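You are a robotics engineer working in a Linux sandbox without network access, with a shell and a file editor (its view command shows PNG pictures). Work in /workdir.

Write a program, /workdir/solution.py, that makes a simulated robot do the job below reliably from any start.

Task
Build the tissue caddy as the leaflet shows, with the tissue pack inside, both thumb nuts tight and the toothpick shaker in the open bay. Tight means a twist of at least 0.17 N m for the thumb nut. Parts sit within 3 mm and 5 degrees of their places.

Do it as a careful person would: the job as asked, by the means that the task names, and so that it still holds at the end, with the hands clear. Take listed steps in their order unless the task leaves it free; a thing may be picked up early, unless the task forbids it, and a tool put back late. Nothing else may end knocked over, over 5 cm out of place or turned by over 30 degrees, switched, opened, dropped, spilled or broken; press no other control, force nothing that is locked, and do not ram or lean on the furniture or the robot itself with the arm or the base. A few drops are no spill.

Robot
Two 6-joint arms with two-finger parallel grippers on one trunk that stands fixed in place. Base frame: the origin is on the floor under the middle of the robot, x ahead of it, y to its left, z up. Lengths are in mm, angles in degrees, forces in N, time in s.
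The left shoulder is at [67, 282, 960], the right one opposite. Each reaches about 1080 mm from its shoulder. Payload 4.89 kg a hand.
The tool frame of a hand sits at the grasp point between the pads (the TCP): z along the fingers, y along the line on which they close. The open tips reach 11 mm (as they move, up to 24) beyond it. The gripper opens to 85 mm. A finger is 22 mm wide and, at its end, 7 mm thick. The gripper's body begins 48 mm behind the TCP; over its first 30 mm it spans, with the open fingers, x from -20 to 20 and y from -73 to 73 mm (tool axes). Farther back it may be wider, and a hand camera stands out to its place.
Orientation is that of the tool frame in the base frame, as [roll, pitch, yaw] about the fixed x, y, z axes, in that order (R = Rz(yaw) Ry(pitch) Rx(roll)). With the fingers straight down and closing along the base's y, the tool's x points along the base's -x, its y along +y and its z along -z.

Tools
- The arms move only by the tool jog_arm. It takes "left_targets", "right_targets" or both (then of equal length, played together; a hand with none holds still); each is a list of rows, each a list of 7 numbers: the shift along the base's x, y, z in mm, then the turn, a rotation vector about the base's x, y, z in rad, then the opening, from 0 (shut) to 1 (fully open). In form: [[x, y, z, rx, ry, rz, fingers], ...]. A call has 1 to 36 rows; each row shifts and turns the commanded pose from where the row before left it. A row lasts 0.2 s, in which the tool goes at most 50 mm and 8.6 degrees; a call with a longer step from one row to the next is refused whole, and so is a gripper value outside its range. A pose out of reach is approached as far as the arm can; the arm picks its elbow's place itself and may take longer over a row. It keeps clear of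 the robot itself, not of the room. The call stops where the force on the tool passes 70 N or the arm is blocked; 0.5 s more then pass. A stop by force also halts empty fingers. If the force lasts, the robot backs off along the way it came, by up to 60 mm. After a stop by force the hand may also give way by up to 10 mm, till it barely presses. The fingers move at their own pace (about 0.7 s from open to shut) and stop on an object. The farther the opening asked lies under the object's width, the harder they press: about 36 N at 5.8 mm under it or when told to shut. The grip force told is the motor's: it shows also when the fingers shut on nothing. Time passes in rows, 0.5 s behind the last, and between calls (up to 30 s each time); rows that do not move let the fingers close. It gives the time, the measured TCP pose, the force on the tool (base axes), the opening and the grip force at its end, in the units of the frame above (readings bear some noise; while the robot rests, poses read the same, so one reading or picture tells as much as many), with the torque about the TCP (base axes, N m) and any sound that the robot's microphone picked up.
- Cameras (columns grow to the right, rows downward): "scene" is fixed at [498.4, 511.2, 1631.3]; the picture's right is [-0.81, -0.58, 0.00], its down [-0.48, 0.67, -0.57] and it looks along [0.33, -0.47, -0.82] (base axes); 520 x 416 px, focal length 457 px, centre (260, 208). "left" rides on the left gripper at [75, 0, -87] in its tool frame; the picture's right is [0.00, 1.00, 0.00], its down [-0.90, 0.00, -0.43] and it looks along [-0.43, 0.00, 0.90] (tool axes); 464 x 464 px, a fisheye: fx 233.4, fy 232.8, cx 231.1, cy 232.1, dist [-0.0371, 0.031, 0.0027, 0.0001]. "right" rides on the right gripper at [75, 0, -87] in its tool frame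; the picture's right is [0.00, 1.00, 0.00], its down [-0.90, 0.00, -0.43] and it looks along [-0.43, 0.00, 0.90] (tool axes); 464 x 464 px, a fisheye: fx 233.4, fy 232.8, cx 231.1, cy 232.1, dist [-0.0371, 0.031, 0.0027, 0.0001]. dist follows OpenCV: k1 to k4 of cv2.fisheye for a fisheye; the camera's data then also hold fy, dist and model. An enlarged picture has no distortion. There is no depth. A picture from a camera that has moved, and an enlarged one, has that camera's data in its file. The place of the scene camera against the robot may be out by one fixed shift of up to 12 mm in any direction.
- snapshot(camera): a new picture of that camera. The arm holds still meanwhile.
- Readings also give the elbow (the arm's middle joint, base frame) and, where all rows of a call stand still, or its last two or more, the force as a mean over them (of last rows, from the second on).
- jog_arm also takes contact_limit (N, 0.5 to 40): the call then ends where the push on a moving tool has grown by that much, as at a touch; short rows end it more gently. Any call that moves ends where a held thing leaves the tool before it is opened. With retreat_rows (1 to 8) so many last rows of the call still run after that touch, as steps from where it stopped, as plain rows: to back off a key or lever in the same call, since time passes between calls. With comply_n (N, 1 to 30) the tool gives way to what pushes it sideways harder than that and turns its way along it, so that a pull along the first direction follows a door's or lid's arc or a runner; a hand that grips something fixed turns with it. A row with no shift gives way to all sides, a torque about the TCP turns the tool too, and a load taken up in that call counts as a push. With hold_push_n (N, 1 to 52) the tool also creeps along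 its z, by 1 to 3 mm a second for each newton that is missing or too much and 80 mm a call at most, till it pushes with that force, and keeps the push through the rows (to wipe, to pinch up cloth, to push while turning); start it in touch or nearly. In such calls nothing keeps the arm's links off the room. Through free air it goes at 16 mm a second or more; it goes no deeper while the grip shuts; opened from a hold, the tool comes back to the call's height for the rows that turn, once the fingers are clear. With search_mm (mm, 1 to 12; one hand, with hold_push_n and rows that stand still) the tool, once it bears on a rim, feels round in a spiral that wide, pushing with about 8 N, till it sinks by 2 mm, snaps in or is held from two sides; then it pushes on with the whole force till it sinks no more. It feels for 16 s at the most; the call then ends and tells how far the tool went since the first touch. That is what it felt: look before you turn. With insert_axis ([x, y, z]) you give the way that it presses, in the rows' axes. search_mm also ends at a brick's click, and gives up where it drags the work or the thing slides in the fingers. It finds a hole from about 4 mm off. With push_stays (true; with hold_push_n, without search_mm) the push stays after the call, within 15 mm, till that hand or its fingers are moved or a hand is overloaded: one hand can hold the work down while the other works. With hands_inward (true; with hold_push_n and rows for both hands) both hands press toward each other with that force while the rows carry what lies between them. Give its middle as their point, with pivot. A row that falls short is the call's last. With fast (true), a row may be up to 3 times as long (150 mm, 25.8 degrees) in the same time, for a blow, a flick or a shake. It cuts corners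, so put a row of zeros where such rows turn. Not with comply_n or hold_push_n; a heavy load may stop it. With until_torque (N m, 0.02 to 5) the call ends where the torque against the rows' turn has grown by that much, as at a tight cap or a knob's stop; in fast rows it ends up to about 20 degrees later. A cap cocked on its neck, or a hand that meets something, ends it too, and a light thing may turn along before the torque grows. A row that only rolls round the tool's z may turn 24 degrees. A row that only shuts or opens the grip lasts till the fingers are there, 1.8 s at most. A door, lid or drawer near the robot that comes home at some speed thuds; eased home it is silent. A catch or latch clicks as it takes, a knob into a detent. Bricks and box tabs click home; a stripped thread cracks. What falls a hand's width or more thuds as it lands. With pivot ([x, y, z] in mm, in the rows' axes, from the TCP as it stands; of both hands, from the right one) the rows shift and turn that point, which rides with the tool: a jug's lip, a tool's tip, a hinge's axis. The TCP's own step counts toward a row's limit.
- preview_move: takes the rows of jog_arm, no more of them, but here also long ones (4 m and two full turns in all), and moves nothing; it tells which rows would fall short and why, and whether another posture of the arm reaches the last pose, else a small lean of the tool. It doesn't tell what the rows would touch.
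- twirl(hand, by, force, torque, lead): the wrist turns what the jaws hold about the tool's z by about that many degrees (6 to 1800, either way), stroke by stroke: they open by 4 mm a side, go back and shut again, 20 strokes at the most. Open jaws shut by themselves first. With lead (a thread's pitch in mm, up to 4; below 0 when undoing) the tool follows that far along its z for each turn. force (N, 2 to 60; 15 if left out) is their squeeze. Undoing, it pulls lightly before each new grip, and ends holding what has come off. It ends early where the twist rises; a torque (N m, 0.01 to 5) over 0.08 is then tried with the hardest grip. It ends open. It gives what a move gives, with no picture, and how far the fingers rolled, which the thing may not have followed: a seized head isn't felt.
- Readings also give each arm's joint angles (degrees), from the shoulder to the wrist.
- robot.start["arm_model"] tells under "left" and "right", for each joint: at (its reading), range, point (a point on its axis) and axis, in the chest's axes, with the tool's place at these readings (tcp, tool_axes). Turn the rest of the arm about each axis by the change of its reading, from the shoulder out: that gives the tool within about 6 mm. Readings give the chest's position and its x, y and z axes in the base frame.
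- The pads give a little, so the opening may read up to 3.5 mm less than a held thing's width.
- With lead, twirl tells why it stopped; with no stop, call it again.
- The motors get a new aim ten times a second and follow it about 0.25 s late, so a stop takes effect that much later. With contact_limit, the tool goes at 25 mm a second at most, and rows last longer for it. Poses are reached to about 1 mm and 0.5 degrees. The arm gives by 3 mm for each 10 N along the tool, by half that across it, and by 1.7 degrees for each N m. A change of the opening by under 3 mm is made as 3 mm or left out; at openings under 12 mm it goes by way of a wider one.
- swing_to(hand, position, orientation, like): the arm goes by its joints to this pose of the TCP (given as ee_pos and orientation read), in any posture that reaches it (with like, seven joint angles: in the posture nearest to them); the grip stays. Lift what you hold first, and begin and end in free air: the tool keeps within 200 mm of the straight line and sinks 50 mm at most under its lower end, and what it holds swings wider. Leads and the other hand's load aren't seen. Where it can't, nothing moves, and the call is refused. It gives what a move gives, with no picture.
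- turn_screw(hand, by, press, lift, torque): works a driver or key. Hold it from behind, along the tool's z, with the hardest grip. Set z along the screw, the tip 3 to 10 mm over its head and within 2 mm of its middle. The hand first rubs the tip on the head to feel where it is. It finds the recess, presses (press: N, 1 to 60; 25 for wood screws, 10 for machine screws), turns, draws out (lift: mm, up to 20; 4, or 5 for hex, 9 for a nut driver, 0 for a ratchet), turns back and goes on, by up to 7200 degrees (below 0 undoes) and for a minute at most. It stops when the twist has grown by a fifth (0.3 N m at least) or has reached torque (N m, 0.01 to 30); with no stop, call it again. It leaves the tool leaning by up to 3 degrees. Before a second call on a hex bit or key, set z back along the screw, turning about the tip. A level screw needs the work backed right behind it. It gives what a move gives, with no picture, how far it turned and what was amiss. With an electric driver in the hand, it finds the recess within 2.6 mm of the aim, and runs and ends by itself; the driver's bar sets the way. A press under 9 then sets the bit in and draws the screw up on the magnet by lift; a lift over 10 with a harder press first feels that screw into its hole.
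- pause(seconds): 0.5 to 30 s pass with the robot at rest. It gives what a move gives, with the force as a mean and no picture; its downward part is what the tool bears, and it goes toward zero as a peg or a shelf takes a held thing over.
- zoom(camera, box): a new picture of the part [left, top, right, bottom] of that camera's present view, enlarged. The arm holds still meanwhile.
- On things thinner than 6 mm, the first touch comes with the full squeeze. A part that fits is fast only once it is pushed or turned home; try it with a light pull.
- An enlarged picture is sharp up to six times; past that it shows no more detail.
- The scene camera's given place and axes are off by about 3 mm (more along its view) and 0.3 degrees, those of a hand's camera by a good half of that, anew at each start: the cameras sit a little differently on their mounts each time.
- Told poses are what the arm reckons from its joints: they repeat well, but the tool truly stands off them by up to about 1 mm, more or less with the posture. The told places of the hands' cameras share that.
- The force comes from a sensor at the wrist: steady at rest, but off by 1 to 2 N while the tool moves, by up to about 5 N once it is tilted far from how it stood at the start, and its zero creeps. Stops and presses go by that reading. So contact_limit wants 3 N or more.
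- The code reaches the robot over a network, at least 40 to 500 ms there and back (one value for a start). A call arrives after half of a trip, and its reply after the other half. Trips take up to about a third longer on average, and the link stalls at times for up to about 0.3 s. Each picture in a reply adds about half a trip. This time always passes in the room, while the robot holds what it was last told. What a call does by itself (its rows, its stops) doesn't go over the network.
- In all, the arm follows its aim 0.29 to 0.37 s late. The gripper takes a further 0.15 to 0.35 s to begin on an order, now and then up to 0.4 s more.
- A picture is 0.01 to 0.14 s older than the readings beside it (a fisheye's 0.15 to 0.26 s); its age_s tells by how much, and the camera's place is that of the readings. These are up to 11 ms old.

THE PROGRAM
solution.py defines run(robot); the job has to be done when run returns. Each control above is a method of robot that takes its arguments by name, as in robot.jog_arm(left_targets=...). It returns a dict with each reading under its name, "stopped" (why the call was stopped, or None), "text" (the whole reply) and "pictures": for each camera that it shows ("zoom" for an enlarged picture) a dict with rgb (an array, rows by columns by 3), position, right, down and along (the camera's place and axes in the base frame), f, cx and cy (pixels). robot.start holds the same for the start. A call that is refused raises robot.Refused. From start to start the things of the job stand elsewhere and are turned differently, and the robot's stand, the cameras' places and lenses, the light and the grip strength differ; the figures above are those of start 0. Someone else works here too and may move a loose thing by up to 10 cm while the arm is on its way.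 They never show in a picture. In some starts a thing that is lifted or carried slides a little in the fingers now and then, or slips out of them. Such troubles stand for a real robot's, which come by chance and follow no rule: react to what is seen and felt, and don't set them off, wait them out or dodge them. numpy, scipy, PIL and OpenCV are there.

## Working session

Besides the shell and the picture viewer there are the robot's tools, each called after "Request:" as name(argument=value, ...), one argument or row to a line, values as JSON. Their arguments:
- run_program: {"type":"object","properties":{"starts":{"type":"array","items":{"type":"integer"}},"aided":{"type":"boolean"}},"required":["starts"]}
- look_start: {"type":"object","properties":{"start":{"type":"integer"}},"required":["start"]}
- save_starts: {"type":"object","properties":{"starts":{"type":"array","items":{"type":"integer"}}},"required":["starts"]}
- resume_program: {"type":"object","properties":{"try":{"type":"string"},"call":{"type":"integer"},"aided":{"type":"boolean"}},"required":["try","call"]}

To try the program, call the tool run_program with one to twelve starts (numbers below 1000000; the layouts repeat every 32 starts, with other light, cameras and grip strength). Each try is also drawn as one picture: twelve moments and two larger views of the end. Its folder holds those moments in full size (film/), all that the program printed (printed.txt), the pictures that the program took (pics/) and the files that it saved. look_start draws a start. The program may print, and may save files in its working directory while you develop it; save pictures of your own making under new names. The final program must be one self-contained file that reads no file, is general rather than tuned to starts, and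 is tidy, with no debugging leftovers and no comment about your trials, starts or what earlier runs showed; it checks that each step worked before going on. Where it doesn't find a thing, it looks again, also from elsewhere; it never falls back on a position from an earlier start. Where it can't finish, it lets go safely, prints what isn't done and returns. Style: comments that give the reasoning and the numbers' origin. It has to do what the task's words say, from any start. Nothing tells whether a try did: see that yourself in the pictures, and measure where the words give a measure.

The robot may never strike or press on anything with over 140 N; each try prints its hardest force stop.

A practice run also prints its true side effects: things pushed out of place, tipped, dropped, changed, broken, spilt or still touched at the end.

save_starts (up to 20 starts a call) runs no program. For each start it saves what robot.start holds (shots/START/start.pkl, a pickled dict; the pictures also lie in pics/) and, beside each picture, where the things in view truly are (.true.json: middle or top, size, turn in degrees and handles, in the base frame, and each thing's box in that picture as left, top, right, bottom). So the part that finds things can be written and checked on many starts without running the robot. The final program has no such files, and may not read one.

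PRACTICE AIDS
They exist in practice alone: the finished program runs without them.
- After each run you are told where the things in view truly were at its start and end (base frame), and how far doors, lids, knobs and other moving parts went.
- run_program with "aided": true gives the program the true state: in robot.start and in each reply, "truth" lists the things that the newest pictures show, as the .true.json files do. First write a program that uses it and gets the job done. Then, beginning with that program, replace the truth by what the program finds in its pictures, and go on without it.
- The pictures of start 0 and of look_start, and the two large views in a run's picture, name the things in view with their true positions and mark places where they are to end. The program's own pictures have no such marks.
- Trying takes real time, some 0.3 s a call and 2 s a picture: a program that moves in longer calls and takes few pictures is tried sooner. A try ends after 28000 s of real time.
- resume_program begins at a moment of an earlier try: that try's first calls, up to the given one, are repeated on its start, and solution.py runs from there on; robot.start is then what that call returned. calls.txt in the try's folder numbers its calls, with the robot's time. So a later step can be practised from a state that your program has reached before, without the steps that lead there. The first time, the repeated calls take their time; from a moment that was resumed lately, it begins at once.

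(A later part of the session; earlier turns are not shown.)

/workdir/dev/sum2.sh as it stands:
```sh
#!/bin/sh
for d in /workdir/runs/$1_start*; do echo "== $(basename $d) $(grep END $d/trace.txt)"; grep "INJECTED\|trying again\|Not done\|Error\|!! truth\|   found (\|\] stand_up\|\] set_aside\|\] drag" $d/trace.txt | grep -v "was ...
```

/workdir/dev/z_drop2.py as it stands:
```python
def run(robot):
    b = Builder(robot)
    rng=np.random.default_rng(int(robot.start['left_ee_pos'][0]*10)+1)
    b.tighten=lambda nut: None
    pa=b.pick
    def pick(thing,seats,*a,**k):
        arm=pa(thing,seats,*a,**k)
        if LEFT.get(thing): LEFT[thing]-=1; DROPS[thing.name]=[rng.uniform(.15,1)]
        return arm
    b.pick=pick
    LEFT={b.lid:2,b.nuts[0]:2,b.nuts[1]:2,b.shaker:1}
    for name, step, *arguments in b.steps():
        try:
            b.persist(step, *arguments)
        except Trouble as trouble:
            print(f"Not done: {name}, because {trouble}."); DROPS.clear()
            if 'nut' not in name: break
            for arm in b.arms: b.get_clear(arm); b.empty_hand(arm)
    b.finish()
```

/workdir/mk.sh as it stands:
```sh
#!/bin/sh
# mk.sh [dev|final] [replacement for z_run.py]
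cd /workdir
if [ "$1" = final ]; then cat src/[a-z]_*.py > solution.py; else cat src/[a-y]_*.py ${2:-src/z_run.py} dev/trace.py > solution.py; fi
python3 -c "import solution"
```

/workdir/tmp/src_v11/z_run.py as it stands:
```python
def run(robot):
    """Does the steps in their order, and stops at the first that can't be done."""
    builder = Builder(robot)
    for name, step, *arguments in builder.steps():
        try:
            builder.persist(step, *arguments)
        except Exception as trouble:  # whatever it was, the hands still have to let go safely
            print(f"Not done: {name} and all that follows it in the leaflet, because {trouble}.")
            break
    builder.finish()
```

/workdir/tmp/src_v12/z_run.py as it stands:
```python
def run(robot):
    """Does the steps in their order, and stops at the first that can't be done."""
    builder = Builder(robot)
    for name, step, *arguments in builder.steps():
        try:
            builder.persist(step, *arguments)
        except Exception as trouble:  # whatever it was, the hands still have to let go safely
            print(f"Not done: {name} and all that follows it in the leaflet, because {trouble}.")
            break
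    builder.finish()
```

```bash
cd /workdir; cat dev/trace.py; sed 's/rng.uniform(.15,1)/rng.uniform(.68,1)/; s/LEFT={.*/LEFT={b.lid:2,b.nuts[0]:1,b.nuts[1]:1,b.shaker:2}/' dev/z_drop2.py > dev/z_drop3.py; ./mk.sh dev dev/z_drop3.py
```

```text
import pickle, time, traceback
np.set_printoptions(precision=2, suppress=True, linewidth=190)
_tf=[]
def print(*a,file=None):
    if not _tf: _tf.append(open('trace.txt','w'))
    _tf[0].write(' '.join(map(str,a))+'\n'); _tf[0].flush()
def _ti(self,t): Exception.__init__(self,t); print('trying again:',t)
Trouble.__init__=_ti
PICS=[]; LINK=[None]; TRUTH={}
def sp(T): return "None" if T is None else f"({T[0,3]:.2f},{T[1,3]:.2f},{T[2,3]:.2f}) yaw {yaw_of(T):.2f} tilt {angle_between(T[:3,2],Z):.2f}"
def tnow(): return f"[{LINK[0].n} {LINK[0].state['t']:.0f}s]"
REPLIES=[]; REPLAY=[]
def dump(): pickle.dump(PICS,open('log.pkl','wb')); pickle.dump(REPLIES,open('replies.pkl','wb'))
def show(a,tag=''):
    L=a.link.state; h=a.name
    print(f"  {tnow()} {tag} {h}",L[h+'_ee_pos'],L[h+'_orientation'],'F',L[h+'_contact_force'],'T',L[h+'_torque'],'w',L[h+'_gripper_width'],L[h+'_gripper_force'])
def note(r): return ' | '.join(l for l in r['text'].split('\n') if l.strip() and not l.startswith(('left_','right_','chest','t:','left joints','right joints')))
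_call=Link.call
def call(self,name,**k):
    LINK[0]=self; self.n=getattr(self,'n',0)+1
    if REPLAY:
        nm,r=REPLAY.pop(0)
        if nm!=name: raise RuntimeError(f'replay out of step at {self.n}: {name} for {nm}')
        self.state.update(r)
        if not REPLAY: print('---- live ----')
    else: r=_call(self,name,**k)
    REPLIES.append((name,r))
    if name=='zoom' and r.get('truth') and JOB[0]: compare(r['truth'])
    if name!='zoom':
        t=note(r)
        if r.get('stopped') or name!='jog_arm' or 'sound' in t.lower() or 'short' in t.lower(): print('   ',tnow(),name,'>>',t.replace('the force on the tool changed by as much as was asked; the commanded pose now lies on the row\'s line, as far along as the tool got','TOUCH')[:330])
    return r
Link.call=call
NAMES={'caddy frame':'frame','slotted lid':'lid','toothpick shaker':'shaker','panel stand':'rack'}; SAID={}
def compare(truth):
    for t in truth:
        TRUTH[t['name'],tuple(t['centre'])]=t
        n=NAMES.get(t['name'],t['name']); c=np.array(t['centre']); mine=[x for x in JOB[0].things() if x.name==n and x.local is not None and n!='leaflet']
        if not mine: continue
        x=min(mine,key=lambda x:np.linalg.norm(carry(x.pose,x.shape.middle)-c)); d=c-carry(x.pose,x.shape.middle)
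        if n in('rack','frame'): d[2]=0
        if x.carrier is JOB[0].frame and np.linalg.norm(d)<7: continue
        dy=(t['yaw']-yaw_of(x.pose)+45)%90-45 if len(x.yaws)>1 else 0
        if (np.linalg.norm(d)>5 or abs(dy)>3 or abs(t.get('tilt',0)-angle_between(x.pose[:3,2],Z))>4) and (n,*c) not in SAID:
            SAID[(n,*c)]=1; print('      !! truth',n,c,'yaw',t['yaw'],'tilt',t.get('tilt'),'off',d,f'{dy:.0f}')
_ph=Arm.photograph
def ph(self,*a,**k):
    p=_ph(self,*a,**k); p.id=len(PICS)
    PICS.append(dict(rgb=p.rgb,f=p.f,centre=p.centre,told=p.told,pose=p.pose,white=self.white,hand=self.pose,w=self.width,arm=self.name,call=self.link.n,truth=self.link.state.get('truth'),
        things=[(t.name,t.pose) for t in JOB[0].things() if t.local is not None] if JOB[0] else []))
    return p
Arm.photograph=ph
key=lambda s:s.colour.replace(' ','')+f'{s.size:.0f}'+'c'*(len(s.pieces)>10)
JOB=[None]; QUIET=[0]
_fit=fit_outlines
def fit_outlines(fits,pictures,*a,**k):
    G=[f.pose for f in fits]; r=_fit(fits,pictures,*a,**k)
    if not QUIET[0]:
        for f,g in zip(fits,G): print(f"      fit {f.shape.colour}{f.shape.size:.0f} p{[p.id for p in pictures]} {f.share:.2f} n{f.count} d",steps_of(inv(f.axes)@f.pose@inv(f.local)),steps_of(r) if k.get('shaky') and f is fits[0] else '')
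        for p in pictures: PICS[p.id]['fits']=[(key(f.shape),f.pose) for f in fits]; PICS[p.id]['pose2']=p.pose
    return r
_loc=locate
def locate(shape,rests,pictures,*a,**k):
    QUIET[0]=1; F=_loc(shape,rests,pictures,*a,**k); QUIET[0]=0
    print(f"      locate {shape.colour}{shape.size:.0f} p{[p.id for p in pictures]}",[f"{f.pose[0,3]:.0f},{f.pose[1,3]:.0f},{f.pose[2,3]:.0f},{yaw_of(f.pose):.0f} s{f.score:.2f} {f.share:.2f}" for f in F[:3]]); return F
def wrapm(cls,name,post=None):
    if not hasattr(cls,name): return
    f=getattr(cls,name)
    def g(self,*a,**k):
        d=' '.join(getattr(x,'name','') or (f'{x:.1f}' if isinstance(x,(int,float)) else '') for x in a)
        if LINK[0] and not post: print(tnow(),name,d)
        r=f(self,*a,**k)
        if post: post(self,a,r,d)
        return r
    setattr(cls,name,g)
_best=best_fit
def best_fit(shape,guesses,loose,pictures,*a,**k):
    q=QUIET[0]; QUIET[0]=1; f=_best(shape,guesses,loose,pictures,*a,**k); QUIET[0]=q
    if not q:
        print(f"      best {shape.colour}{shape.size:.0f} p{[p.id for p in pictures]} {f.share:.2f} n{f.count} d",steps_of(inv(f.axes)@f.pose@inv(guesses[len(guesses)//2 if len(guesses)>5 else 0])@f.axes))
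        for p in pictures: PICS[p.id]['fits']=[(key(shape),f.pose)]
    return f
_rec=Builder.recover
def rec(self,*a,**k):
    import sys
    return _rec(self,*a,**k)
_per=Builder.persist
def per(self,step,*a):
    def st(*a):
        try: return step(*a)
        except Trouble: raise
        except Exception: print('Error',traceback.format_exc()[-900:]); raise
    return _per(self,st,*a)
Builder.persist=per
wrapm(Builder,'calibrate',lambda s,a,r,d:print('   mount',steps_of(s.arms[0].mount),steps_of(s.arms[1].mount),sp(s.frame.pose)))
wrapm(Builder,'put_in',lambda s,a,r,d:print('   MISFIT',a[1].name,steps_of(shift(*-a[1].shape.middle)@inv(s.frame.pose@a[1].seat)@a[1].pose@shift(*a[1].shape.middle))[[0,1,5]]))
_ex=Arm.jog
def jog(self,rows,**k):
    r=_ex(self,rows,**k)
    if len(rows)==8 and rows[0][2]==1.2: show(self,'PULL')
    return r
Arm.jog=jog
wrapm(Builder,'find_again',lambda s,a,r,d:print('   found',sp(a[0].pose)))
for n in 'survey read_rack calibrate find_again set_aside put_away bring_frame fit fit_nut recover tighten press_home stand_up hand_over drag make_room'.split(): wrapm(Builder,n)
wrapm(Handler,'lower',lambda s,a,r,d:show(a[0],f'lower {d} -> {r:.1f}'))
wrapm(Arm,'set_opening',lambda s,a,r,d:show(s,f'opening {d}'))
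wrapm(Arm,'settle',lambda s,a,r,d:print('  ',tnow(),'settled',steps_of(shift(*-a[2])@inv(a[0])@s.pose@shift(*a[2]))))
wrapm(Builder,'measure',lambda s,a,r,d:a[1].carrier is a[0] and print('   in hand',steps_of(a[1].local@DOWN if a[1].local[0,0]<0 else a[1].local@turn(X*180)),'frame',sp(s.frame.pose)))
wrapm(Arm,'glide',lambda s,a,r,d:show(s,'glide'))
wrapm(Handler,'choose_grasp',lambda s,a,r,d:r and not QUIET[0] and print('   grasp',d,r[0].name,(a[0].pose@r[1].pose)[:3,3],yaw_and_lean(a[0].pose@r[1].pose),'goal',sp(r[2][-1])))
_init=Bench.__init__
def init(self,robot): _init(self,robot); JOB[0]=self; LINK[0]=self.link; self.link.n=0
Bench.__init__=init
_run=run
def run(robot):
    t0=time.process_time()
    if robot.start['t']>0 and not open('/workdir/tmp/resume.txt').read().strip():
        first=pickle.load(open('/workdir/runs/050_start26/replies.pkl','rb'))[0][1]
        class R:
            start={**first,**{k:v for k,v in robot.start.items() if k!='pictures'}}
            def __getattr__(s,name,robot=robot): return getattr(robot,name)
        robot=R()
    elif robot.start['t']>0:
        import glob
        old=pickle.load(open(glob.glob('/workdir/runs/'+open('/workdir/tmp/resume.txt').read().strip()+'*/replies.pkl')[0],'rb'))
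        n=min(range(len(old)),key=lambda k:abs(old[k][1].get('t',-1e9)-robot.start['t']))
        REPLAY.extend(old[1:n+1])
        class R:
            start=old[0][1]
            def __getattr__(s,name,robot=robot): return getattr(robot,name)
        robot=R()
    REPLIES.append(('start',robot.start))
    try: _run(robot)
    except Exception: print(traceback.format_exc()[-700:])
    print('END',tnow(),len(PICS),'pictures, cpu',round(time.process_time()-t0)); dump()
def quiet(cls,name,post):
    f=getattr(cls,name)
    def g(self,*a,**k):
        q=QUIET[0]; QUIET[0]=1
        try: r=f(self,*a,**k)
        finally: QUIET[0]=q
        if not q: post(self,a,r)
        return r
    setattr(cls,name,g)
quiet(Builder,'examine',lambda s,a,r:print('   examined',r,sp(a[0].pose),'p',len(PICS)-3))
quiet(Builder,'choose_tipping',lambda s,a,r:r and a[1] is a[0].local and print('   tipping',r[0].name,yaw_and_lean(a[0].pose@r[1].pose),'to',sp(r[2][-1])))
# injected slips: DROPS maps a thing's name to the travel calls' (count, share of rows)
DROPS={}
_tr=Bench.travel
def travel(self,arm,goal,rest=1):
    load=self.carried(arm); plan=load and DROPS.get(load[0].name)
    if plan and np.linalg.norm((goal-arm.pose)[:2,3])>25:
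        share=plan.pop(0)
        if share is not None:
            oj=arm.jog
            def cut(rows,**k):
                del arm.jog
                n=max(1,int(len(rows)*share)); keep=arm.opening; op=min(85,arm.width+16)
                R=[[*map(float,r),(keep if i<max(0,n-2) else op)/85 if keep>0 or i>=max(0,n-2) else 0.0] for i,r in enumerate(rows[:n+2][:36])]
                arm.link.call('jog_arm',**{arm.name+'_targets':R}); arm.link.call('pause',seconds=1); arm.set_opening(keep)
                print('INJECTED drop of',load[0].name,f'{share:.2f}',arm.pose[:3,3]); return 'the held thing left the tool'
            arm.jog=cut
    return _tr(self,arm,goal,rest)
Bench.travel=travel
```

Request:
run_program(
  starts=[3,9,13,1,5,17,22,27],
  aided=true,
)

```text
start 3: the program ran to its end; ended at 1465 s after 610 calls; force stops 0; side effects: none; picture: runs/058_start3/film.png
truly, at the start (base frame, mm): caddy frame middle [861.0, -48.0, 787.0], turned -90.0 degrees; cross panel middle [889.0, 132.0, 779.0], turned -16.0 degrees; cross panel middle [914.0, 225.0, 779.0], turned -16.0 degrees; cross panel middle [932.0, 286.0, 779.0], turned -16.0 degrees; long panel middle [940.0, 317.0, 779.0], turned -16.0 degrees; long panel middle [906.0, 194.0, 779.0], turned -16.0 degrees; short panel middle [897.0, 163.0, 779.0], turned -16.0 degrees; short panel middle [923.0, 256.0, 779.0], turned -16.0 degrees; tissue pack middle [734.0, -257.0, 765.0], turned -127.0 degrees; slotted lid middle [895.0, -273.0, 756.0], turned -88.0 degrees; toothpick shaker middle [698.0, 126.0, 783.0], turned 93.0 degrees; thumb nut middle [742.0, -52.0, 747.0], turned 128.0 degrees; thumb nut middle [750.0, -156.0, 747.0], turned 8.0 degrees; lid rest middle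 [895.0, -273.0, 746.0], turned -88.0 degrees; black tray middle [215.0, 830.0, 755.0], turned 0.0 degrees
truly, at the end (base frame, mm): caddy frame middle [705.0, 137.0, 787.0], turned -62.0 degrees; cross panel middle [726.0, 97.0, 787.0], turned 28.0 degrees; cross panel middle [655.0, 229.0, 787.0], turned 28.0 degrees; cross panel middle [755.0, 45.0, 787.0], turned 28.0 degrees; long panel middle [726.0, 181.0, 787.0], turned -62.0 degrees; long panel middle [656.0, 144.0, 787.0], turned -62.0 degrees; short panel middle [705.0, 52.0, 787.0], turned -62.0 degrees; short panel middle [776.0, 90.0, 787.0], turned -62.0 degrees; tissue pack middle [689.0, 161.0, 781.0], turned 121.0 degrees; slotted lid middle [692.0, 163.0, 822.0], turned 118.0 degrees; toothpick shaker middle [744.0, 66.0, 799.0], turned 64.0 degrees; thumb nut middle [762.0, 116.0, 839.0], turned 26.0 degrees; thumb nut middle [620.0, 211.0, 839.0], turned 54.0 degrees

start 9: the program ran to its end; ended at 1031 s after 483 calls; force stops 0; side effects: tc lid on the floor; picture: runs/058_start9/film.png
truly, at the start (base frame, mm): caddy frame middle [874.0, -11.0, 787.0], turned 107.0 degrees; cross panel middle [908.0, 174.0, 779.0], turned 30.0 degrees; cross panel middle [860.0, 257.0, 779.0], turned 30.0 degrees; cross panel middle [828.0, 312.0, 779.0], turned 30.0 degrees; long panel middle [812.0, 340.0, 779.0], turned 30.0 degrees; long panel middle [876.0, 229.0, 779.0], turned 30.0 degrees; short panel middle [892.0, 202.0, 779.0], turned 30.0 degrees; short panel middle [844.0, 285.0, 779.0], turned 30.0 degrees; tissue pack middle [780.0, -272.0, 765.0], turned -38.0 degrees; slotted lid middle [929.0, -296.0, 756.0], turned -85.0 degrees; toothpick shaker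 middle [649.0, 101.0, 783.0], turned -107.0 degrees; thumb nut middle [619.0, 32.0, 747.0], turned 92.0 degrees; thumb nut middle [720.0, 84.0, 747.0], turned -68.0 degrees; panel stand middle [860.0, 257.0, 753.0], turned -60.0 degrees
truly, at the end (base frame, mm): caddy frame middle [667.0, -211.0, 787.0], turned 83.0 degrees; cross panel middle [673.0, -167.0, 787.0], turned -8.0 degrees; cross panel middle [680.0, -107.0, 787.0], turned -7.0 degrees; cross panel middle [652.0, -316.0, 787.0], turned -8.0 degrees; long panel middle [702.0, -246.0, 787.0], turned 82.0 degrees; long panel middle [623.0, -235.0, 787.0], turned 83.0 degrees; short panel middle [716.0, -141.0, 787.0], turned 83.0 degrees; short panel middle [637.0, -131.0, 787.0], turned 83.0 degrees; tissue pack middle [658.0, -238.0, 781.0], turned 80.0 degrees; slotted lid middle [708.0, -379.0, 4.0], turned -107.0 degrees; toothpick shaker middle [649.0, 101.0, 783.0], turned -107.0 degrees; thumb nut middle [619.0, 32.0, 747.0], turned 92.0 degrees; thumb nut middle [706.0, 104.0, 747.0], turned -64.0 degrees; panel stand middle [860.0, 257.0, 753.0], turned -60.0 degrees

start 13: the program ran to its end; ended at 1245 s after 538 calls; force stops 0; side effects: none; picture: runs/058_start13/film.png
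truly, at the start (base frame, mm): caddy frame middle [794.0, -21.0, 787.0], turned 169.0 degrees; cross panel middle [869.0, 139.0, 779.0], turned 31.0 degrees; cross panel middle [820.0, 222.0, 779.0], turned 31.0 degrees; cross panel middle [787.0, 277.0, 779.0], turned 31.0 degrees; long panel middle [771.0, 304.0, 779.0], turned 31.0 degrees; long panel middle [836.0, 194.0, 779.0], turned 31.0 degrees; short panel middle [853.0, 167.0, 779.0], turned 31.0 degrees; short panel middle [804.0, 249.0, 779.0], turned 31.0 degrees; tissue pack middle [775.0, -208.0, 765.0], turned 88.0 degrees; slotted lid middle [948.0, -342.0, 756.0], turned -74.0 degrees; toothpick shaker middle [984.0, 41.0, 783.0], turned -151.0 degrees; thumb nut middle [924.0, -154.0, 747.0], turned 160.0 degrees; thumb nut middle [669.0, -287.0, 747.0], turned 169.0 degrees; panel stand middle [820.0, 222.0, 753.0], turned -59.0 degrees
truly, at the end (base frame, mm): caddy frame middle [745.0, -45.0, 787.0], turned -152.0 degrees; cross panel middle [705.0, -66.0, 787.0], turned -62.0 degrees; cross panel middle [837.0, 5.0, 787.0], turned -62.0 degrees; cross panel middle [651.0, -94.0, 787.0], turned -62.0 degrees; long panel middle [790.0, -66.0, 787.0], turned 28.0 degrees; long panel middle [753.0, 5.0, 787.0], turned 28.0 degrees; short panel middle [660.0, -44.0, 787.0], turned 28.0 degrees; short panel middle [698.0, -115.0, 787.0], turned 28.0 degrees; tissue pack middle [770.0, -30.0, 781.0], turned 29.0 degrees; slotted lid middle [772.0, -30.0, 822.0], turned 28.0 degrees; toothpick shaker middle [675.0, -83.0, 799.0], turned -75.0 degrees; thumb nut middle [724.0, -102.0, 839.0], turned -64.0 degrees; thumb nut middle [803.0, -13.0, 816.0], turned -142.0 degrees; panel stand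 middle [820.0, 222.0, 753.0], turned -59.0 degrees

start 1: the program ran to its end; ended at 2192 s after 909 calls; force stops 0; side effects: tc shaker on the floor; picture: runs/058_start1/film.png
truly, at the start (base frame, mm): caddy frame middle [879.0, -28.0, 787.0], turned -86.0 degrees; cross panel middle [871.0, 187.0, 779.0], turned -24.0 degrees; cross panel middle [910.0, 275.0, 779.0], turned -24.0 degrees; cross panel middle [936.0, 333.0, 779.0], turned -24.0 degrees; long panel middle [949.0, 362.0, 779.0], turned -24.0 degrees; long panel middle [897.0, 246.0, 779.0], turned -24.0 degrees; short panel middle [884.0, 216.0, 779.0], turned -24.0 degrees; short panel middle [923.0, 304.0, 779.0], turned -24.0 degrees; tissue pack middle [787.0, -246.0, 765.0], turned -93.0 degrees; slotted lid middle [933.0, -326.0, 756.0], turned -58.0 degrees; toothpick shaker middle [751.0, -19.0, 783.0], turned 64.0 degrees; thumb nut middle [689.0, 90.0, 747.0], turned -146.0 degrees; thumb nut middle [985.0, 17.0, 747.0], turned 95.0 degrees; panel stand middle [910.0, 275.0, 753.0], turned -114.0 degrees
truly, at the end (base frame, mm): caddy frame middle [740.0, 28.0, 787.0], turned -103.0 degrees; cross panel middle [730.0, -16.0, 787.0], turned -13.0 degrees; cross panel middle [764.0, 130.0, 787.0], turned -14.0 degrees; cross panel middle [715.0, -74.0, 787.0], turned -13.0 degrees; long panel middle [708.0, 65.0, 787.0], turned -103.0 degrees; long panel middle [786.0, 48.0, 787.0], turned -103.0 degrees; short panel middle [684.0, -37.0, 787.0], turned -103.0 degrees; short panel middle [762.0, -55.0, 787.0], turned -103.0 degrees; tissue pack middle [747.0, 55.0, 781.0], turned -103.0 degrees; slotted lid middle [746.0, 57.0, 822.0], turned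 77.0 degrees; toothpick shaker middle [693.0, -41.0, 20.0], turned 119.0 degrees; thumb nut middle [725.0, 139.0, 839.0], turned 81.0 degrees; thumb nut middle [769.0, -25.0, 839.0], turned 116.0 degrees

start 5: the program ran to its end; ended at 1833 s after 729 calls; force stops 0; side effects: none; picture: runs/058_start5/film.png
truly, at the start (base frame, mm): caddy frame middle [811.0, -102.0, 787.0], turned -175.0 degrees; cross panel middle [802.0, 86.0, 779.0], turned 9.0 degrees; cross panel middle [787.0, 181.0, 779.0], turned 9.0 degrees; cross panel middle [777.0, 244.0, 779.0], turned 9.0 degrees; long panel middle [772.0, 276.0, 779.0], turned 9.0 degrees; long panel middle [792.0, 149.0, 779.0], turned 9.0 degrees; short panel middle [797.0, 118.0, 779.0], turned 9.0 degrees; short panel middle [782.0, 212.0, 779.0], turned 9.0 degrees; tissue pack middle [733.0, -321.0, 765.0], turned -42.0 degrees; slotted lid middle [892.0, -280.0, 756.0], turned -89.0 degrees; toothpick shaker middle [953.0, 264.0, 783.0], turned 91.0 degrees; thumb nut middle [794.0, 17.0, 747.0], turned 115.0 degrees; thumb nut middle [650.0, -208.0, 747.0], turned -87.0 degrees; panel stand middle [787.0, 181.0, 753.0], turned -81.0 degrees
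truly, at the end (base frame, mm): caddy frame middle [699.0, -44.0, 787.0], turned 113.0 degrees; cross panel middle [740.0, -141.0, 787.0], turned 23.0 degrees; cross panel middle [682.0, -3.0, 787.0], turned 23.0 degrees; cross panel middle [659.0, 53.0, 787.0], turned 23.0 degrees; long panel middle [748.0, -56.0, 787.0], turned -67.0 degrees; long panel middle [674.0, -87.0, 787.0], turned -67.0 degrees; short panel middle [708.0, 40.0, 787.0], turned -67.0 degrees; short panel middle [633.0, 10.0, 787.0], turned -67.0 degrees; tissue pack middle [710.0, -71.0, 781.0], turned -68.0 degrees; slotted lid middle [773.0, -45.0, 787.0], turned -66.0 degrees; toothpick shaker middle [791.0, 44.0, 763.0], turned -79.0 degrees; thumb nut middle [661.0, 10.0, 767.0], turned -163.0 degrees; thumb nut middle [777.0, -125.0, 839.0], turned 159.0 degrees; panel stand middle [787.0, 182.0, 753.0], turned -81.0 degrees

start 17: the program ran to its end; ended at 2961 s after 1058 calls; force stops 0; side effects: tc nut0 on the floor; picture: runs/058_start17/film.png
truly, at the start (base frame, mm): caddy frame middle [760.0, 7.0, 787.0], turned 18.0 degrees; cross panel middle [849.0, 140.0, 779.0], turned -16.0 degrees; cross panel middle [876.0, 232.0, 779.0], turned -16.0 degrees; cross panel middle [894.0, 293.0, 779.0], turned -16.0 degrees; long panel middle [903.0, 324.0, 779.0], turned -16.0 degrees; long panel middle [867.0, 201.0, 779.0], turned -16.0 degrees; short panel middle [858.0, 170.0, 779.0], turned -16.0 degrees; short panel middle [885.0, 263.0, 779.0], turned -16.0 degrees; tissue pack middle [718.0, -194.0, 765.0], turned -84.0 degrees; slotted lid middle [850.0, -269.0, 756.0], turned -104.0 degrees; toothpick shaker middle [663.0, 142.0, 783.0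], turned 79.0 degrees; thumb nut middle [759.0, 171.0, 747.0], turned -162.0 degrees; thumb nut middle [1021.0, -245.0, 747.0], turned -7.0 degrees; panel stand middle [876.0, 232.0, 753.0], turned -106.0 degrees; lid rest middle [850.0, -269.0, 746.0], turned -104.0 degrees
truly, at the end (base frame, mm): caddy frame middle [731.0, 54.0, 787.0], turned -4.0 degrees; cross panel middle [836.0, 46.0, 787.0], turned -94.0 degrees; cross panel middle [626.0, 60.0, 787.0], turned -94.0 degrees; cross panel middle [776.0, 51.0, 787.0], turned -94.0 degrees; long panel middle [699.0, 15.0, 787.0], turned -4.0 degrees; long panel middle [704.0, 95.0, 787.0], turned -4.0 degrees; short panel middle [803.0, 8.0, 787.0], turned -4.0 degrees; short panel middle [809.0, 88.0, 787.0], turned -5.0 degrees; tissue pack middle [701.0, 55.0, 781.0], turned 177.0 degrees; slotted lid middle [701.0, 56.0, 822.0], turned 176.0 degrees; toothpick shaker middle [807.0, 46.0, 799.0], turned 77.0 degrees; thumb nut middle [470.0, 13.0, 7.0], turned 57.0 degrees; thumb nut middle [772.0, -252.0, 751.0], turned 63.0 degrees; lid rest middle [716.0, -258.0, 746.0], turned -97.0 degrees

start 22: the program ran to its end; ended at 1855 s after 785 calls; force stops 0; side effects: tc shaker on the floor; picture: runs/058_start22/film.png
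truly, at the start (base frame, mm): caddy frame middle [797.0, 25.0, 787.0], turned 15.0 degrees; cross panel middle [818.0, 180.0, 779.0], turned 2.0 degrees; cross panel middle [815.0, 276.0, 779.0], turned 2.0 degrees; cross panel middle [813.0, 340.0, 779.0], turned 2.0 degrees; long panel middle [812.0, 372.0, 779.0], turned 2.0 degrees; long panel middle [816.0, 244.0, 779.0], turned 2.0 degrees; short panel middle [817.0, 212.0, 779.0], turned 2.0 degrees; short panel middle [814.0, 308.0, 779.0], turned 2.0 degrees; tissue pack middle [770.0, -233.0, 765.0], turned -99.0 degrees; slotted lid middle [891.0, -236.0, 756.0], turned -95.0 degrees; toothpick shaker middle [770.0, -127.0, 783.0], turned -169.0 degrees; thumb nut middle [876.0, -96.0, 747.0], turned 79.0 degrees; thumb nut middle [946.0, -93.0, 747.0], turned 177.0 degrees; lid rest middle [891.0, -236.0, 746.0], turned -95.0 degrees
truly, at the end (base frame, mm): caddy frame middle [742.0, -30.0, 787.0], turned 14.0 degrees; cross panel middle [845.0, -5.0, 787.0], turned -76.0 degrees; cross panel middle [640.0, -57.0, 787.0], turned -76.0 degrees; cross panel middle [786.0, -20.0, 787.0], turned -76.0 degrees; long panel middle [723.0, -77.0, 787.0], turned 14.0 degrees; long panel middle [704.0, 1.0, 787.0], turned 14.0 degrees; short panel middle [824.0, -51.0, 787.0], turned 14.0 degrees; short panel middle [805.0, 27.0, 787.0], turned 14.0 degrees; tissue pack middle [713.0, -36.0, 781.0], turned -166.0 degrees; slotted lid middle [714.0, -38.0, 822.0], turned -166.0 degrees; toothpick shaker middle [435.0, 262.0, 20.0], turned -173.0 degrees; thumb nut middle [826.0, -5.0, 763.0], turned 84.0 degrees; thumb nut middle [650.0, -95.0, 839.0], turned -149.0 degrees; panel stand middle [815.0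, 279.0, 753.0], turned -88.0 degrees

start 27: the program ran to its end; ended at 859 s after 433 calls; force stops 0; side effects: none; picture: runs/058_start27/film.png
truly, at the start (base frame, mm): caddy frame middle [801.0, -122.0, 787.0], turned 9.0 degrees; cross panel middle [894.0, 107.0, 779.0], turned -15.0 degrees; cross panel middle [918.0, 200.0, 779.0], turned -15.0 degrees; cross panel middle [934.0, 262.0, 779.0], turned -15.0 degrees; long panel middle [942.0, 293.0, 779.0], turned -15.0 degrees; long panel middle [910.0, 169.0, 779.0], turned -15.0 degrees; short panel middle [902.0, 138.0, 779.0], turned -15.0 degrees; short panel middle [926.0, 231.0, 779.0], turned -15.0 degrees; tissue pack middle [725.0, -364.0, 765.0], turned -165.0 degrees; slotted lid middle [882.0, -316.0, 756.0], turned -95.0 degrees; toothpick shaker middle [798.0, 284.0, 783.0], turned -66.0 degrees; thumb nut middle [969.0, -66.0, 747.0], turned -157.0 degrees; thumb nut middle [855.0, 51.0, 747.0], turned -13.0 degrees; panel stand middle [918.0, 200.0, 753.0], turned -105.0 degrees
truly, at the end (base frame, mm): caddy frame middle [743.0, -80.0, 787.0], turned 56.0 degrees; cross panel middle [768.0, -43.0, 787.0], turned -33.0 degrees; cross panel middle [686.0, -168.0, 787.0], turned -33.0 degrees; cross panel middle [802.0, 6.0, 787.0], turned -34.0 degrees; long panel middle [693.0, -83.0, 787.0], turned 56.0 degrees; long panel middle [759.0, -128.0, 787.0], turned 56.0 degrees; short panel middle [818.0, -40.0, 787.0], turned 56.0 degrees; short panel middle [751.0, 4.0, 787.0], turned 57.0 degrees; tissue pack middle [726.0, -106.0, 781.0], turned -123.0 degrees; slotted lid middle [669.0, -431.0, 744.0], turned -180.0 degrees; toothpick shaker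 middle [798.0, 284.0, 783.0], turned -66.0 degrees; thumb nut middle [969.0, -66.0, 747.0], turned -157.0 degrees; thumb nut middle [855.0, 51.0, 747.0], turned -13.0 degrees
```

```bash
cd /workdir; sed -i 's/\\|\\] drag"/\\|\\] drag\\|\\] make_room"/' dev/sum2.sh; sh dev/sum2.sh 058 120 30
```

```text
== 058_start1 END [909 2192s] 272 pictures, cpu 117
INJECTED drop of lid 0.76 [749.1  19.1 883.3]
      !! truth lid [750. -17. 822.] yaw 49.0 tilt 0 off [ 30.26 -47.56 -50.64] -19
INJECTED drop of lid 0.69 [816.4   7.2 875.2]
      !! truth lid [851. -26. 782.] yaw 73.0 tilt 52 off [  4.59 -23.66 -82.69] 2
[344 742s] set_aside lid
[344 742s] drag lid
[344 742s] make_room lid
[344 742s] set_aside thumb nut 
trying again: the right arm was stopped: stopped in row 4 (right hand): the held thing left the tool; the commanded pose
INJECTED drop of thumb nut 0.79 [719.6 145.3 894.7]
      !! truth thumb nut [727. 168. 747.] yaw 22.0 tilt 180 off [   7.55   21.65 -129.8 ] 0
[462 1058s] set_aside thumb nut
[543 1283s] set_aside thumb nut
INJECTED drop of thumb nut 0.69 [782.4 -30.4 895.5]
      !! truth thumb nut [ 789. -147.  747.] yaw 109.0 tilt 180 off [   7.18 -116.88 -129.9 ] 0
[592 1431s] set_aside thumb nut
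[613 1489s] set_aside thumb nut
INJECTED drop of shaker 0.78 [720.5 -44.1 947.9]
      !! truth shaker [693. -41.  20.] yaw 119.0 tilt 90 off [ -27.52    2.59 -892.6 ] 0
trying again: the shaker is lost
Not done: the shaker, because the shaker is lost.
== 058_start13 END [538 1245s] 167 pictures, cpu 94
INJECTED drop of lid 0.75 [754.2   4.  884. ]
      !! truth lid [779. -30. 822.] yaw 9.0 tilt 0 off [ 39.69 -61.76 -51.75] -19
INJECTED drop of lid 0.85 [752.    4.5 875.9]
      !! truth lid [756.  71. 753.] yaw 30.0 tilt 10 off [  19.25   37.43 -112.23] 2
INJECTED drop of thumb nut 0.83 [817.3  39.1 894.6]
      !! truth thumb nut [804. -15. 816.] yaw -143.0 tilt 42 off [-13.19 -53.54 -60.1 ] 0
[354 737s] set_aside thumb nut
[354 737s] drag thumb nut
[354 737s] make_room thumb nut
trying again: there is no way to move the thumb nut
[369 779s] set_aside thumb nut
[369 779s] drag thumb nut
[369 779s] make_room thumb nut
trying again: there is no way to move the thumb nut
[384 821s] set_aside thumb nut
[384 821s] drag thumb nut
[384 821s] make_room thumb nut
trying again: there is no way to move the thumb nut
[399 864s] set_aside thumb nut
[399 864s] drag thumb nut
[399 864s] make_room thumb nut
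trying again: there is no way to move the thumb nut
[414 905s] set_aside thumb nut
[414 905s] drag thumb nut
[414 905s] make_room thumb nut
trying again: there is no way to move the thumb nut
[429 947s] set_aside thumb nut
[429 947s] drag thumb nut
[429 947s] make_room thumb nut
trying again: there is no way to move the thumb nut
== 058_start17 END [1058 2961s] 341 pictures, cpu 328
INJECTED drop of lid 0.74 [703.6  19.2 884.2]
      !! truth lid [714.   5. 831.] yaw -154.0 tilt 6 off [ 20.27 -45.63 -42.51] 8
INJECTED drop of lid 0.79 [725.  -48.9 875.9]
      !! truth lid [721. -96. 782.] yaw -159.0 tilt 51 off [-13.3  -17.42 -82.64] 3
[293 675s] set_aside lid
[293 675s] drag lid
[293 675s] make_room lid
[293 675s] set_aside shaker 
INJECTED drop of thumb nut 0.96 [621.4  25.1 879.8]
      !! truth thumb nut [470.  13.   7.] yaw 57.0 tilt 180 off [-152.34  -11.61 -855.1 ] 0
trying again: the thumb nut is lost
[471 1246s] set_aside thumb nut
trying again: the thumb nut isn't where it was
[533 1455s] set_aside thumb nut
trying again: the thumb nut isn't where it was
[588 1646s] set_aside thumb nut
trying again: the thumb nut isn't where it was
[643 1833s] set_aside thumb nut
trying again: the thumb nut isn't where it was
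[704 2040s] set_aside thumb nut
trying again: the thumb nut isn't where it was
Not done: the thumb nuts, because the thumb nut isn't where it was.
[707 2051s] set_aside thumb nut
trying again: the right arm was stopped: stopped in row 14 (right hand): the held thing left the tool; the commanded pos
[732 2126s] set_aside thumb nut
trying again: the thumb nut can't be gripped
[773 2228s] set_aside thumb nut
[801 2309s] set_aside thumb nut
trying again: the thumb nut can't be gripped
[842 2409s] set_aside thumb nut
== 058_start22 END [785 1855s] 261 pictures, cpu 121
INJECTED drop of lid 0.79 [711.3  46.2 876. ]
      !! truth lid [709.  81. 785.] yaw -165.0 tilt 58 off [  6.23   3.94 -80.2 ] -1
[308 643s] set_aside lid
[308 643s] drag lid
[308 643s] make_room lid
INJECTED drop of lid 0.72 [723.2 -73.6 895.2]
      !! truth lid [725. -42. 837.] yaw -166.0 tilt 12 off [ -5.53  62.68 -37.27] 0
[376 789s] set_aside thumb nut
INJECTED drop of thumb nut 0.82 [647.5 -90.6 894.5]
      !! truth thumb nut [ 667. -119.  751.] yaw 1.0 tilt 84 off [  19.67  -29.45 -125.5 ] 0
[424 922s] set_aside thumb nut
INJECTED drop of thumb nut 0.83 [772.6  22.2 894.4]
      !! truth thumb nut [826.  -5. 763.] yaw 84.0 tilt 0 off [  53.76  -28.09 -112.8 ] 0
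[512 1167s] set_aside thumb nut
[512 1167s] drag thumb nut
[512 1167s] make_room thumb nut
trying again: there is no way to move the thumb nut
[526 1215s] set_aside thumb nut
[526 1215s] drag thumb nut
[526 1215s] make_room thumb nut
trying again: there is no way to move the thumb nut
[540 1263s] set_aside thumb nut
[540 1263s] drag thumb nut
[540 1263s] make_room thumb nut
trying again: there is no way to move the thumb nut
[554 1311s] set_aside thumb nut
[554 1311s] drag thumb nut
[554 1311s] make_room thumb nut
trying again: there is no way to move the thumb nut
[568 1364s] set_aside thumb nut
== 058_start27 END [433 860s] 114 pictures, cpu 36
INJECTED drop of lid 0.70 [693.1 -83.8 883.6]
      !! truth lid [ 722. -130.  832.] yaw -116.0 tilt 7 off [ 54.44 -64.11 -41.  ] 8
trying again: the lid is lost
INJECTED drop of lid 0.80 [ 700.2 -101.7  875.3]
      !! truth lid [598. -58. 744.] yaw -122.0 tilt 180 off [ -74.85   29.22 -121.12] -5
trying again: the lid doesn't go home
trying again: the lid isn't where it was
Not done: the lid, because the lid isn't where it was.
== 058_start3 END [610 1464s] 176 pictures, cpu 79
INJECTED drop of lid 0.85 [658.7 148.5 884. ]
      !! truth lid [615. 102. 753.] yaw 116.0 tilt 10 off [ -14.91  -31.24 -119.94] -1
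INJECTED drop of lid 0.95 [724.9 181.2 875. ]
      !! truth lid [773. 194. 780.] yaw 117.0 tilt 47 off [ 17.46  -2.09 -85.02] 0
INJECTED drop of thumb nut 0.91 [618.5 215.1 879.6]
      !! truth thumb nut [625. 197. 833.] yaw 155.0 tilt 0 off [  5.94 -18.6  -28.9 ] 0
INJECTED drop of thumb nut 0.99 [752.7 112.6 880.5]
      !! truth thumb nut [719. 103. 833.] yaw -89.0 tilt 180 off [-33.09 -10.32 -28.5 ] 0
[481 1114s] set_aside thumb nut
INJECTED drop of shaker 0.79 [737.9  69.2 947.5]
      !! truth shaker [728. 106. 869.] yaw 71.0 tilt 0 off [-10.39  35.64 -43.01] 0
INJECTED drop of shaker 0.83 [741.2  69.9 939.1]
      !! truth shaker [744.  66. 799.] yaw 64.0 tilt 0 off [   2.74   -4.51 -104.6 ] 0
== 058_start5 END [729 1833s] 236 pictures, cpu 146
INJECTED drop of lid 0.77 [747.  -55.1 876.6]
      !! truth lid [770. -42. 788.] yaw -67.0 tilt 68 off [ -6.37   1.66 -77.2 ] 0
trying again: the lid isn't where it was
trying again: the right arm was stopped: stopped in row 4 (right hand): the held thing left the tool; the commanded pose
[331 695s] set_aside thumb nut
INJECTED drop of thumb nut 0.80 [ 770.4 -124.7  894.5]
      !! truth thumb nut [ 742. -180.  747.] yaw -53.0 tilt 180 off [ -27.36  -55.86 -129.41] 0
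[398 886s] set_aside thumb nut
[440 1001s] set_aside thumb nut
INJECTED drop of thumb nut 0.90 [639.3 -18.2 881.1]
      !! truth thumb nut [661.  10. 767.] yaw -163.0 tilt 84 off [ 22.14  28.08 -95.2 ] 0
[536 1256s] set_aside thumb nut
[536 1256s] drag thumb nut
[536 1256s] make_room thumb nut
trying again: there is no way to move the thumb nut
[552 1308s] set_aside thumb nut
[552 1308s] drag thumb nut
[552 1308s] make_room thumb nut
trying again: there is no way to move the thumb nut
[568 1359s] set_aside thumb nut
[568 1359s] drag thumb nut
[568 1359s] make_room thumb nut
trying again: there is no way to move the thumb nut
[584 1410s] set_aside thumb nut
[584 1410s] drag thumb nut
[584 1410s] make_room thumb nut
trying again: there is no way to move the thumb nut
[600 1462s] set_aside thumb nut
[600 1462s] drag thumb nut
[600 1462s] make_room thumb nut
== 058_start9 END [483 1031s] 150 pictures, cpu 49
INJECTED drop of lid 0.93 [730.2 -37.4 875.7]
      !! truth lid [712.   6. 791.] yaw 56.0 tilt 57 off [  9.22  27.57 -73.7 ] -4
[271 559s] set_aside lid
[271 559s] drag lid
[271 559s] make_room lid
INJECTED drop of lid 0.89 [ 624.2 -234.9  885.5]
      !! truth lid [ 708. -379.    4.] yaw -107.0 tilt 180 off [ 114.95 -148.1  -861.23] -9
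trying again: the lid is lost
Not done: the lid, because the lid is lost.
```

```bash
cd /workdir; awk '/INJECTED drop of lid/{on=1} on' runs/058_start5/trace.txt | head -70 | cut -c1-200; cat tmp/slips.txt | cut -c1-150 | head -60
```

```text
INJECTED drop of lid 0.77 [747.  -55.1 876.6]
trying again: the right arm was stopped: the held thing left the tool
[288 588s] recover 
[289 590s] find_again frame
      !! truth lid [770. -42. 788.] yaw -67.0 tilt 68 off [ -6.37   1.66 -77.2 ] 0
      best walnut273 p[80, 81] 0.83 n230 d [-0.73  0.54  0.07  0.01 -0.01  0.11]
      best walnut273 p[80, 81] 0.08 n14 d [-8.91  9.63  0.   -0.   -0.   -1.93]
   found (699.39,-42.68,740.00) yaw 113.03 tilt 0.00
[293 598s] find_again lid
      best walnut194 p[82, 83] 0.07 n28 d [ -5.6  -14.25   0.09  -0.    -0.    -7.63]
      best walnut194 p[82, 83] 0.14 n52 d [-10.81 -13.18  -0.     0.     0.   -22.31]
      best walnut194 p[82, 83] 0.43 n82 d [ 6.93  5.58  0.17 -0.01 -0.01 -2.83]
      best walnut194 p[82, 83] 0.10 n41 d [ -3.75  -8.86 -15.67   5.73 -16.45   0.22]
      best walnut194 p[82, 83] 0.24 n55 d [ 19.84 -15.57  -3.73   1.85  -5.46   0.92]
      best walnut194 p[82, 83] 0.51 n97 d [12.98  9.81 -5.68 -9.5  15.32 -3.36]
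   found (724.10,-60.48,812.32) yaw 110.15 tilt 18.02
[297 608s] fit lid 
[297 608s] stand_up lid
   grasp lid   46.0   right [701.74 -66.73 844.93] (109.64719999245973, array([-9.04, 15.59,  0.  ])) goal (711.13,-70.29,818.00) yaw -66.97 tilt 0.00
      best walnut194 p[84] 0.66 n46 d [11.46  5.03  0.    0.   -0.    2.48]
   grasp lid   46.0   right [713.49 -62.67 844.93] (-67.87015868465382, array([-9.71, 15.18,  0.  ])) goal (711.13,-70.29,818.00) yaw 113.03 tilt 0.00
      best walnut194 p[85] 0.45 n47 d [2.81 1.66 0.   0.   0.   0.23]
trying again: the lid isn't where it was
[301 619s] recover 
[301 619s] find_again frame
      best walnut273 p[86, 87] 0.86 n228 d [ 0.02 -0.38 -0.05  0.   -0.01  0.03]
      best walnut273 p[86, 87] 0.06 n17 d [-9.35  9.32  0.05 -0.   -0.    0.06]
   found (699.41,-43.06,740.00) yaw 113.06 tilt 0.00
[305 627s] find_again lid
      best walnut194 p[88, 89] 0.59 n118 d [-16.89   1.75   0.28   0.    -0.     0.15]
      best walnut194 p[88, 89] 0.25 n91 d [ 15.18 -11.1   -0.27  -0.    -0.01   0.14]
      best walnut194 p[88, 89] 0.71 n126 d [ 1.76  4.44  0.18 -0.   -0.01  0.32]
      best walnut194 p[88, 89] 0.57 n123 d [-31.18  -1.29  11.65  12.83 -19.07   1.6 ]
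      best walnut194 p[88, 89] 0.13 n20 d [ 14.75 -14.01   0.4   -3.11  -4.42   5.3 ]
      best walnut194 p[88, 89] 0.76 n138 d [ -0.46   7.38  -2.9    3.33 -13.21  -0.6 ]
   found (712.92,-66.22,818.18) yaw 113.39 tilt 0.01
[309 638s] fit lid 
[309 638s] fit_nut thumb nut 
[309 638s] stand_up thumb nut
   grasp thumb nut   33.0   right [ 650.55 -206.32  765.7 ] (8.337010551431375, array([-0., -0.,  0.])) goal (777.34,-124.00,826.00) yaw 23.06 tilt 0.00
      best brass36 p[90] 1.00 n27 d [-1.29 -2.03  0.21  0.   -0.   -5.49]
  [314 650s] opening 16.0 right [648.9, -208.8, 765.3] [179.7, -0.2, -171.9] F [-0.6, 0.2, 0.4] T [-0.06, -0.12, -0.01] w 22.7 33.9
      best brass31 p[91] 0.84 n26 d [ 0.3  -0.56  0.01 -0.    0.   -0.22]
    [316 652s] jog_arm >> stopped in row 4 (right hand): the held thing left the tool; the commanded pose is now the measured one
trying again: the right arm was stopped: stopped in row 4 (right hand): the held thing left the tool; the commanded pose is now the measured one
[316 652s] recover 
[317 655s] find_again frame
      !! truth thumb nut [ 654. -224.  751.] yaw -153.0 tilt 84 off [  3.75 -14.41 -20.7 ] 0
      best walnut273 p[92, 93] 0.61 n302 d [ 0.27 -0.07  1.49 -0.05  0.02  0.25]
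      best walnut273 p[92, 93] 0.11 n45 d [-11.3   14.93  -0.29  -0.     0.    -3.19]
   found (699.70,-43.09,740.00) yaw 113.31 tilt 0.00
[321 663s] find_again thumb nut
      best dull brass36 p[94, 95] 0.34 n19 d [-5.06 -5.36 -0.    0.   -0.    5.14]
      best dull brass36 p[94, 95] 0.80 n45 d [  4.21 -15.88   0.04   0.     0.    -5.15]
      best brass36 p[94, 95] 0.19 n12 d [-13.67  -6.41  -0.     0.     0.     1.02]
      best dull brass36 p[94, 95] 0.92 n58 d [ -0.99 -15.28 -19.72   3.83  23.13  -0.73]
      best dull brass36 p[94, 95] 0.97 n57 d [  7.82 -18.66   3.7   -6.53 -26.23 -27.35]
      best brass36 p[94, 95] 0.11 n7 d [-8.08  7.8  -0.82 -0.53 -3.57 -0.63]
      best dull brass36 p[94, 95] 0.82 n46 d [ 0.1  -0.15 -0.04  0.    0.    3.66]
   examined True (651.24,-216.57,750.74) yaw -74.50 tilt 83.99 p 96
   found (651.24,-216.57,750.74) yaw -74.50 tilt 83.99
[331 695s] fit_nut thumb nut 
[331 695s] stand_up thumb nut
[331 695s] set_aside thumb nut
   grasp thumb nut   right [ 653.77 -225.68  767.43] (-74.49250628920274, array([ 0., -0.,  0.])) goal (624.87,-214.77,750.74) yaw -44.50 tilt 83.99
      best dull brass36 p[99] 0.94 n34 d [ 0.17  0.02  0.01  0.01  0.   -2.8 ]
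  [336 713s] opening 16.0 right [653.5, -225.9, 767.5] [-180.0, 0.2, 102.4] F [-0.4, -0.3, 0.7] T [0.04, -0.08, 0.0] w 22.7 33.8
    [339 720s] jog_arm >> stopped in row 10 (right hand): TOUCH
  [339 720s] lower right 29.0 -> 25.4 right [631.3, -221.3, 767.4] [179.8, 0.3, 135.7] F [-0.1, 0.6, 0.7] T [-0.09, -0.04, 0.01] w 22.7 33.3
  [340 721s] opening 39.0 right [631.3, -221.4, 767.4] [179.8, 0.3, 135.7] F [-0.1, 0.6, 0.3] T [-0.11, -0.04, 0.01] w 39.2 0.0
020_start32 
020_start33 [p[36] 0.96 n139] [p[36] 0.96 n139] 
020_start34 
020_start35 
020_start36 [p[19, 20] 0.66] [p[19, 20] 0.66] 
020_start37 
020_start38 
020_start39 [p[20] 0.98 n87] [p[20] 0.98 n87] 
020_start40 
020_start41 
020_start42 
020_start43 
021_start32 FAIL:Not done: the shaker and all that follows it in the leaflet, because the shaker doesn't go home.
021_start33 [fit_nut thumb nut] [fit_nut thumb nut] [fit_nut thumb nut] [fit_nut thumb nut] [fit_nut thumb nut] [fit_nut thumb nut] FAIL:Not done: the
021_start34 FAIL:Not done: the shaker and all that follows it in the leaflet, because the shaker is lost.
021_start35 FAIL:Not done: the shaker and all that follows it in the leaflet, because the shaker is lost.
022_start32 
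022_start33 
022_start34 [fit_nut thumb nut] [fit_nut thumb nut] [fit_nut thumb nut] [fit_nut thumb nut] FAIL:Not done: the thumb nuts and all that follows it in t
022_start35 
022_start36 [fit short panel] [fit short panel] [set_aside thumb nut] [set_aside thumb nut] 
022_start39 [fit short panel] [fit short panel] 
022_start41 
022_start43 [set_aside thumb nut] [set_aside thumb nut] [fit_nut thumb nut] [fit_nut thumb nut] FAIL:Not done: the thumb nuts and all that follows it 
023_start0 
023_start11 [set_aside thumb nut] [set_aside thumb nut] 
023_start2 
023_start3 [set_aside shaker ] [set_aside shaker ] 
023_start7 
023_start9 [set_aside thumb nut] [set_aside thumb nut] 
025_start64 
025_start65 [fit cross panel] [fit cross panel] FAIL:Not done: the cross panels and all that follows it in the leaflet, because the cross panel doesn'
025_start66 
025_start67 [fit_nut thumb nut] [fit_nut thumb nut] 
025_start68 
025_start69 [fit tissue pack] [fit tissue pack] [fit_nut thumb nut] [fit_nut thumb nut] 
025_start70 
025_start71 
025_start72 [set_aside shaker ] [set_aside shaker ] [set_aside shaker ] [p[58, 57] 0.86] [p[58, 57] 0.86] [set_aside cross panel] [set_aside cross pan
025_start73 [fit lid ] [fit lid ] 
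025_start74 
025_start75 
026_start70 
026_start71 
026_start73 
026_start74 
029_start104 
029_start105 
029_start106 
029_start107 
029_start108 
029_start109 FAIL:Not done: the thumb nuts and all that follows it in the leaflet, because no grasp of the thumb nut suits its place.
029_start110 [fit short panel] [fit short panel] [fit lid ] [fit lid ] 
029_start111 
029_start76 
029_start77 [fit tissue pack] [fit tissue pack] [fit lid ] [fit lid ] [fit_nut thumb nut] [fit_nut thumb nut] 
029_start78 [fit lid ] [fit lid ] [fit_nut thumb nut] [fit_nut thumb nut] 
029_start79 
031_start128 [fit cross panel] [fit cross panel] [fit lid ] [fit lid ] [set_aside thumb nut] [set_aside thumb nut] 
031_start129 
```

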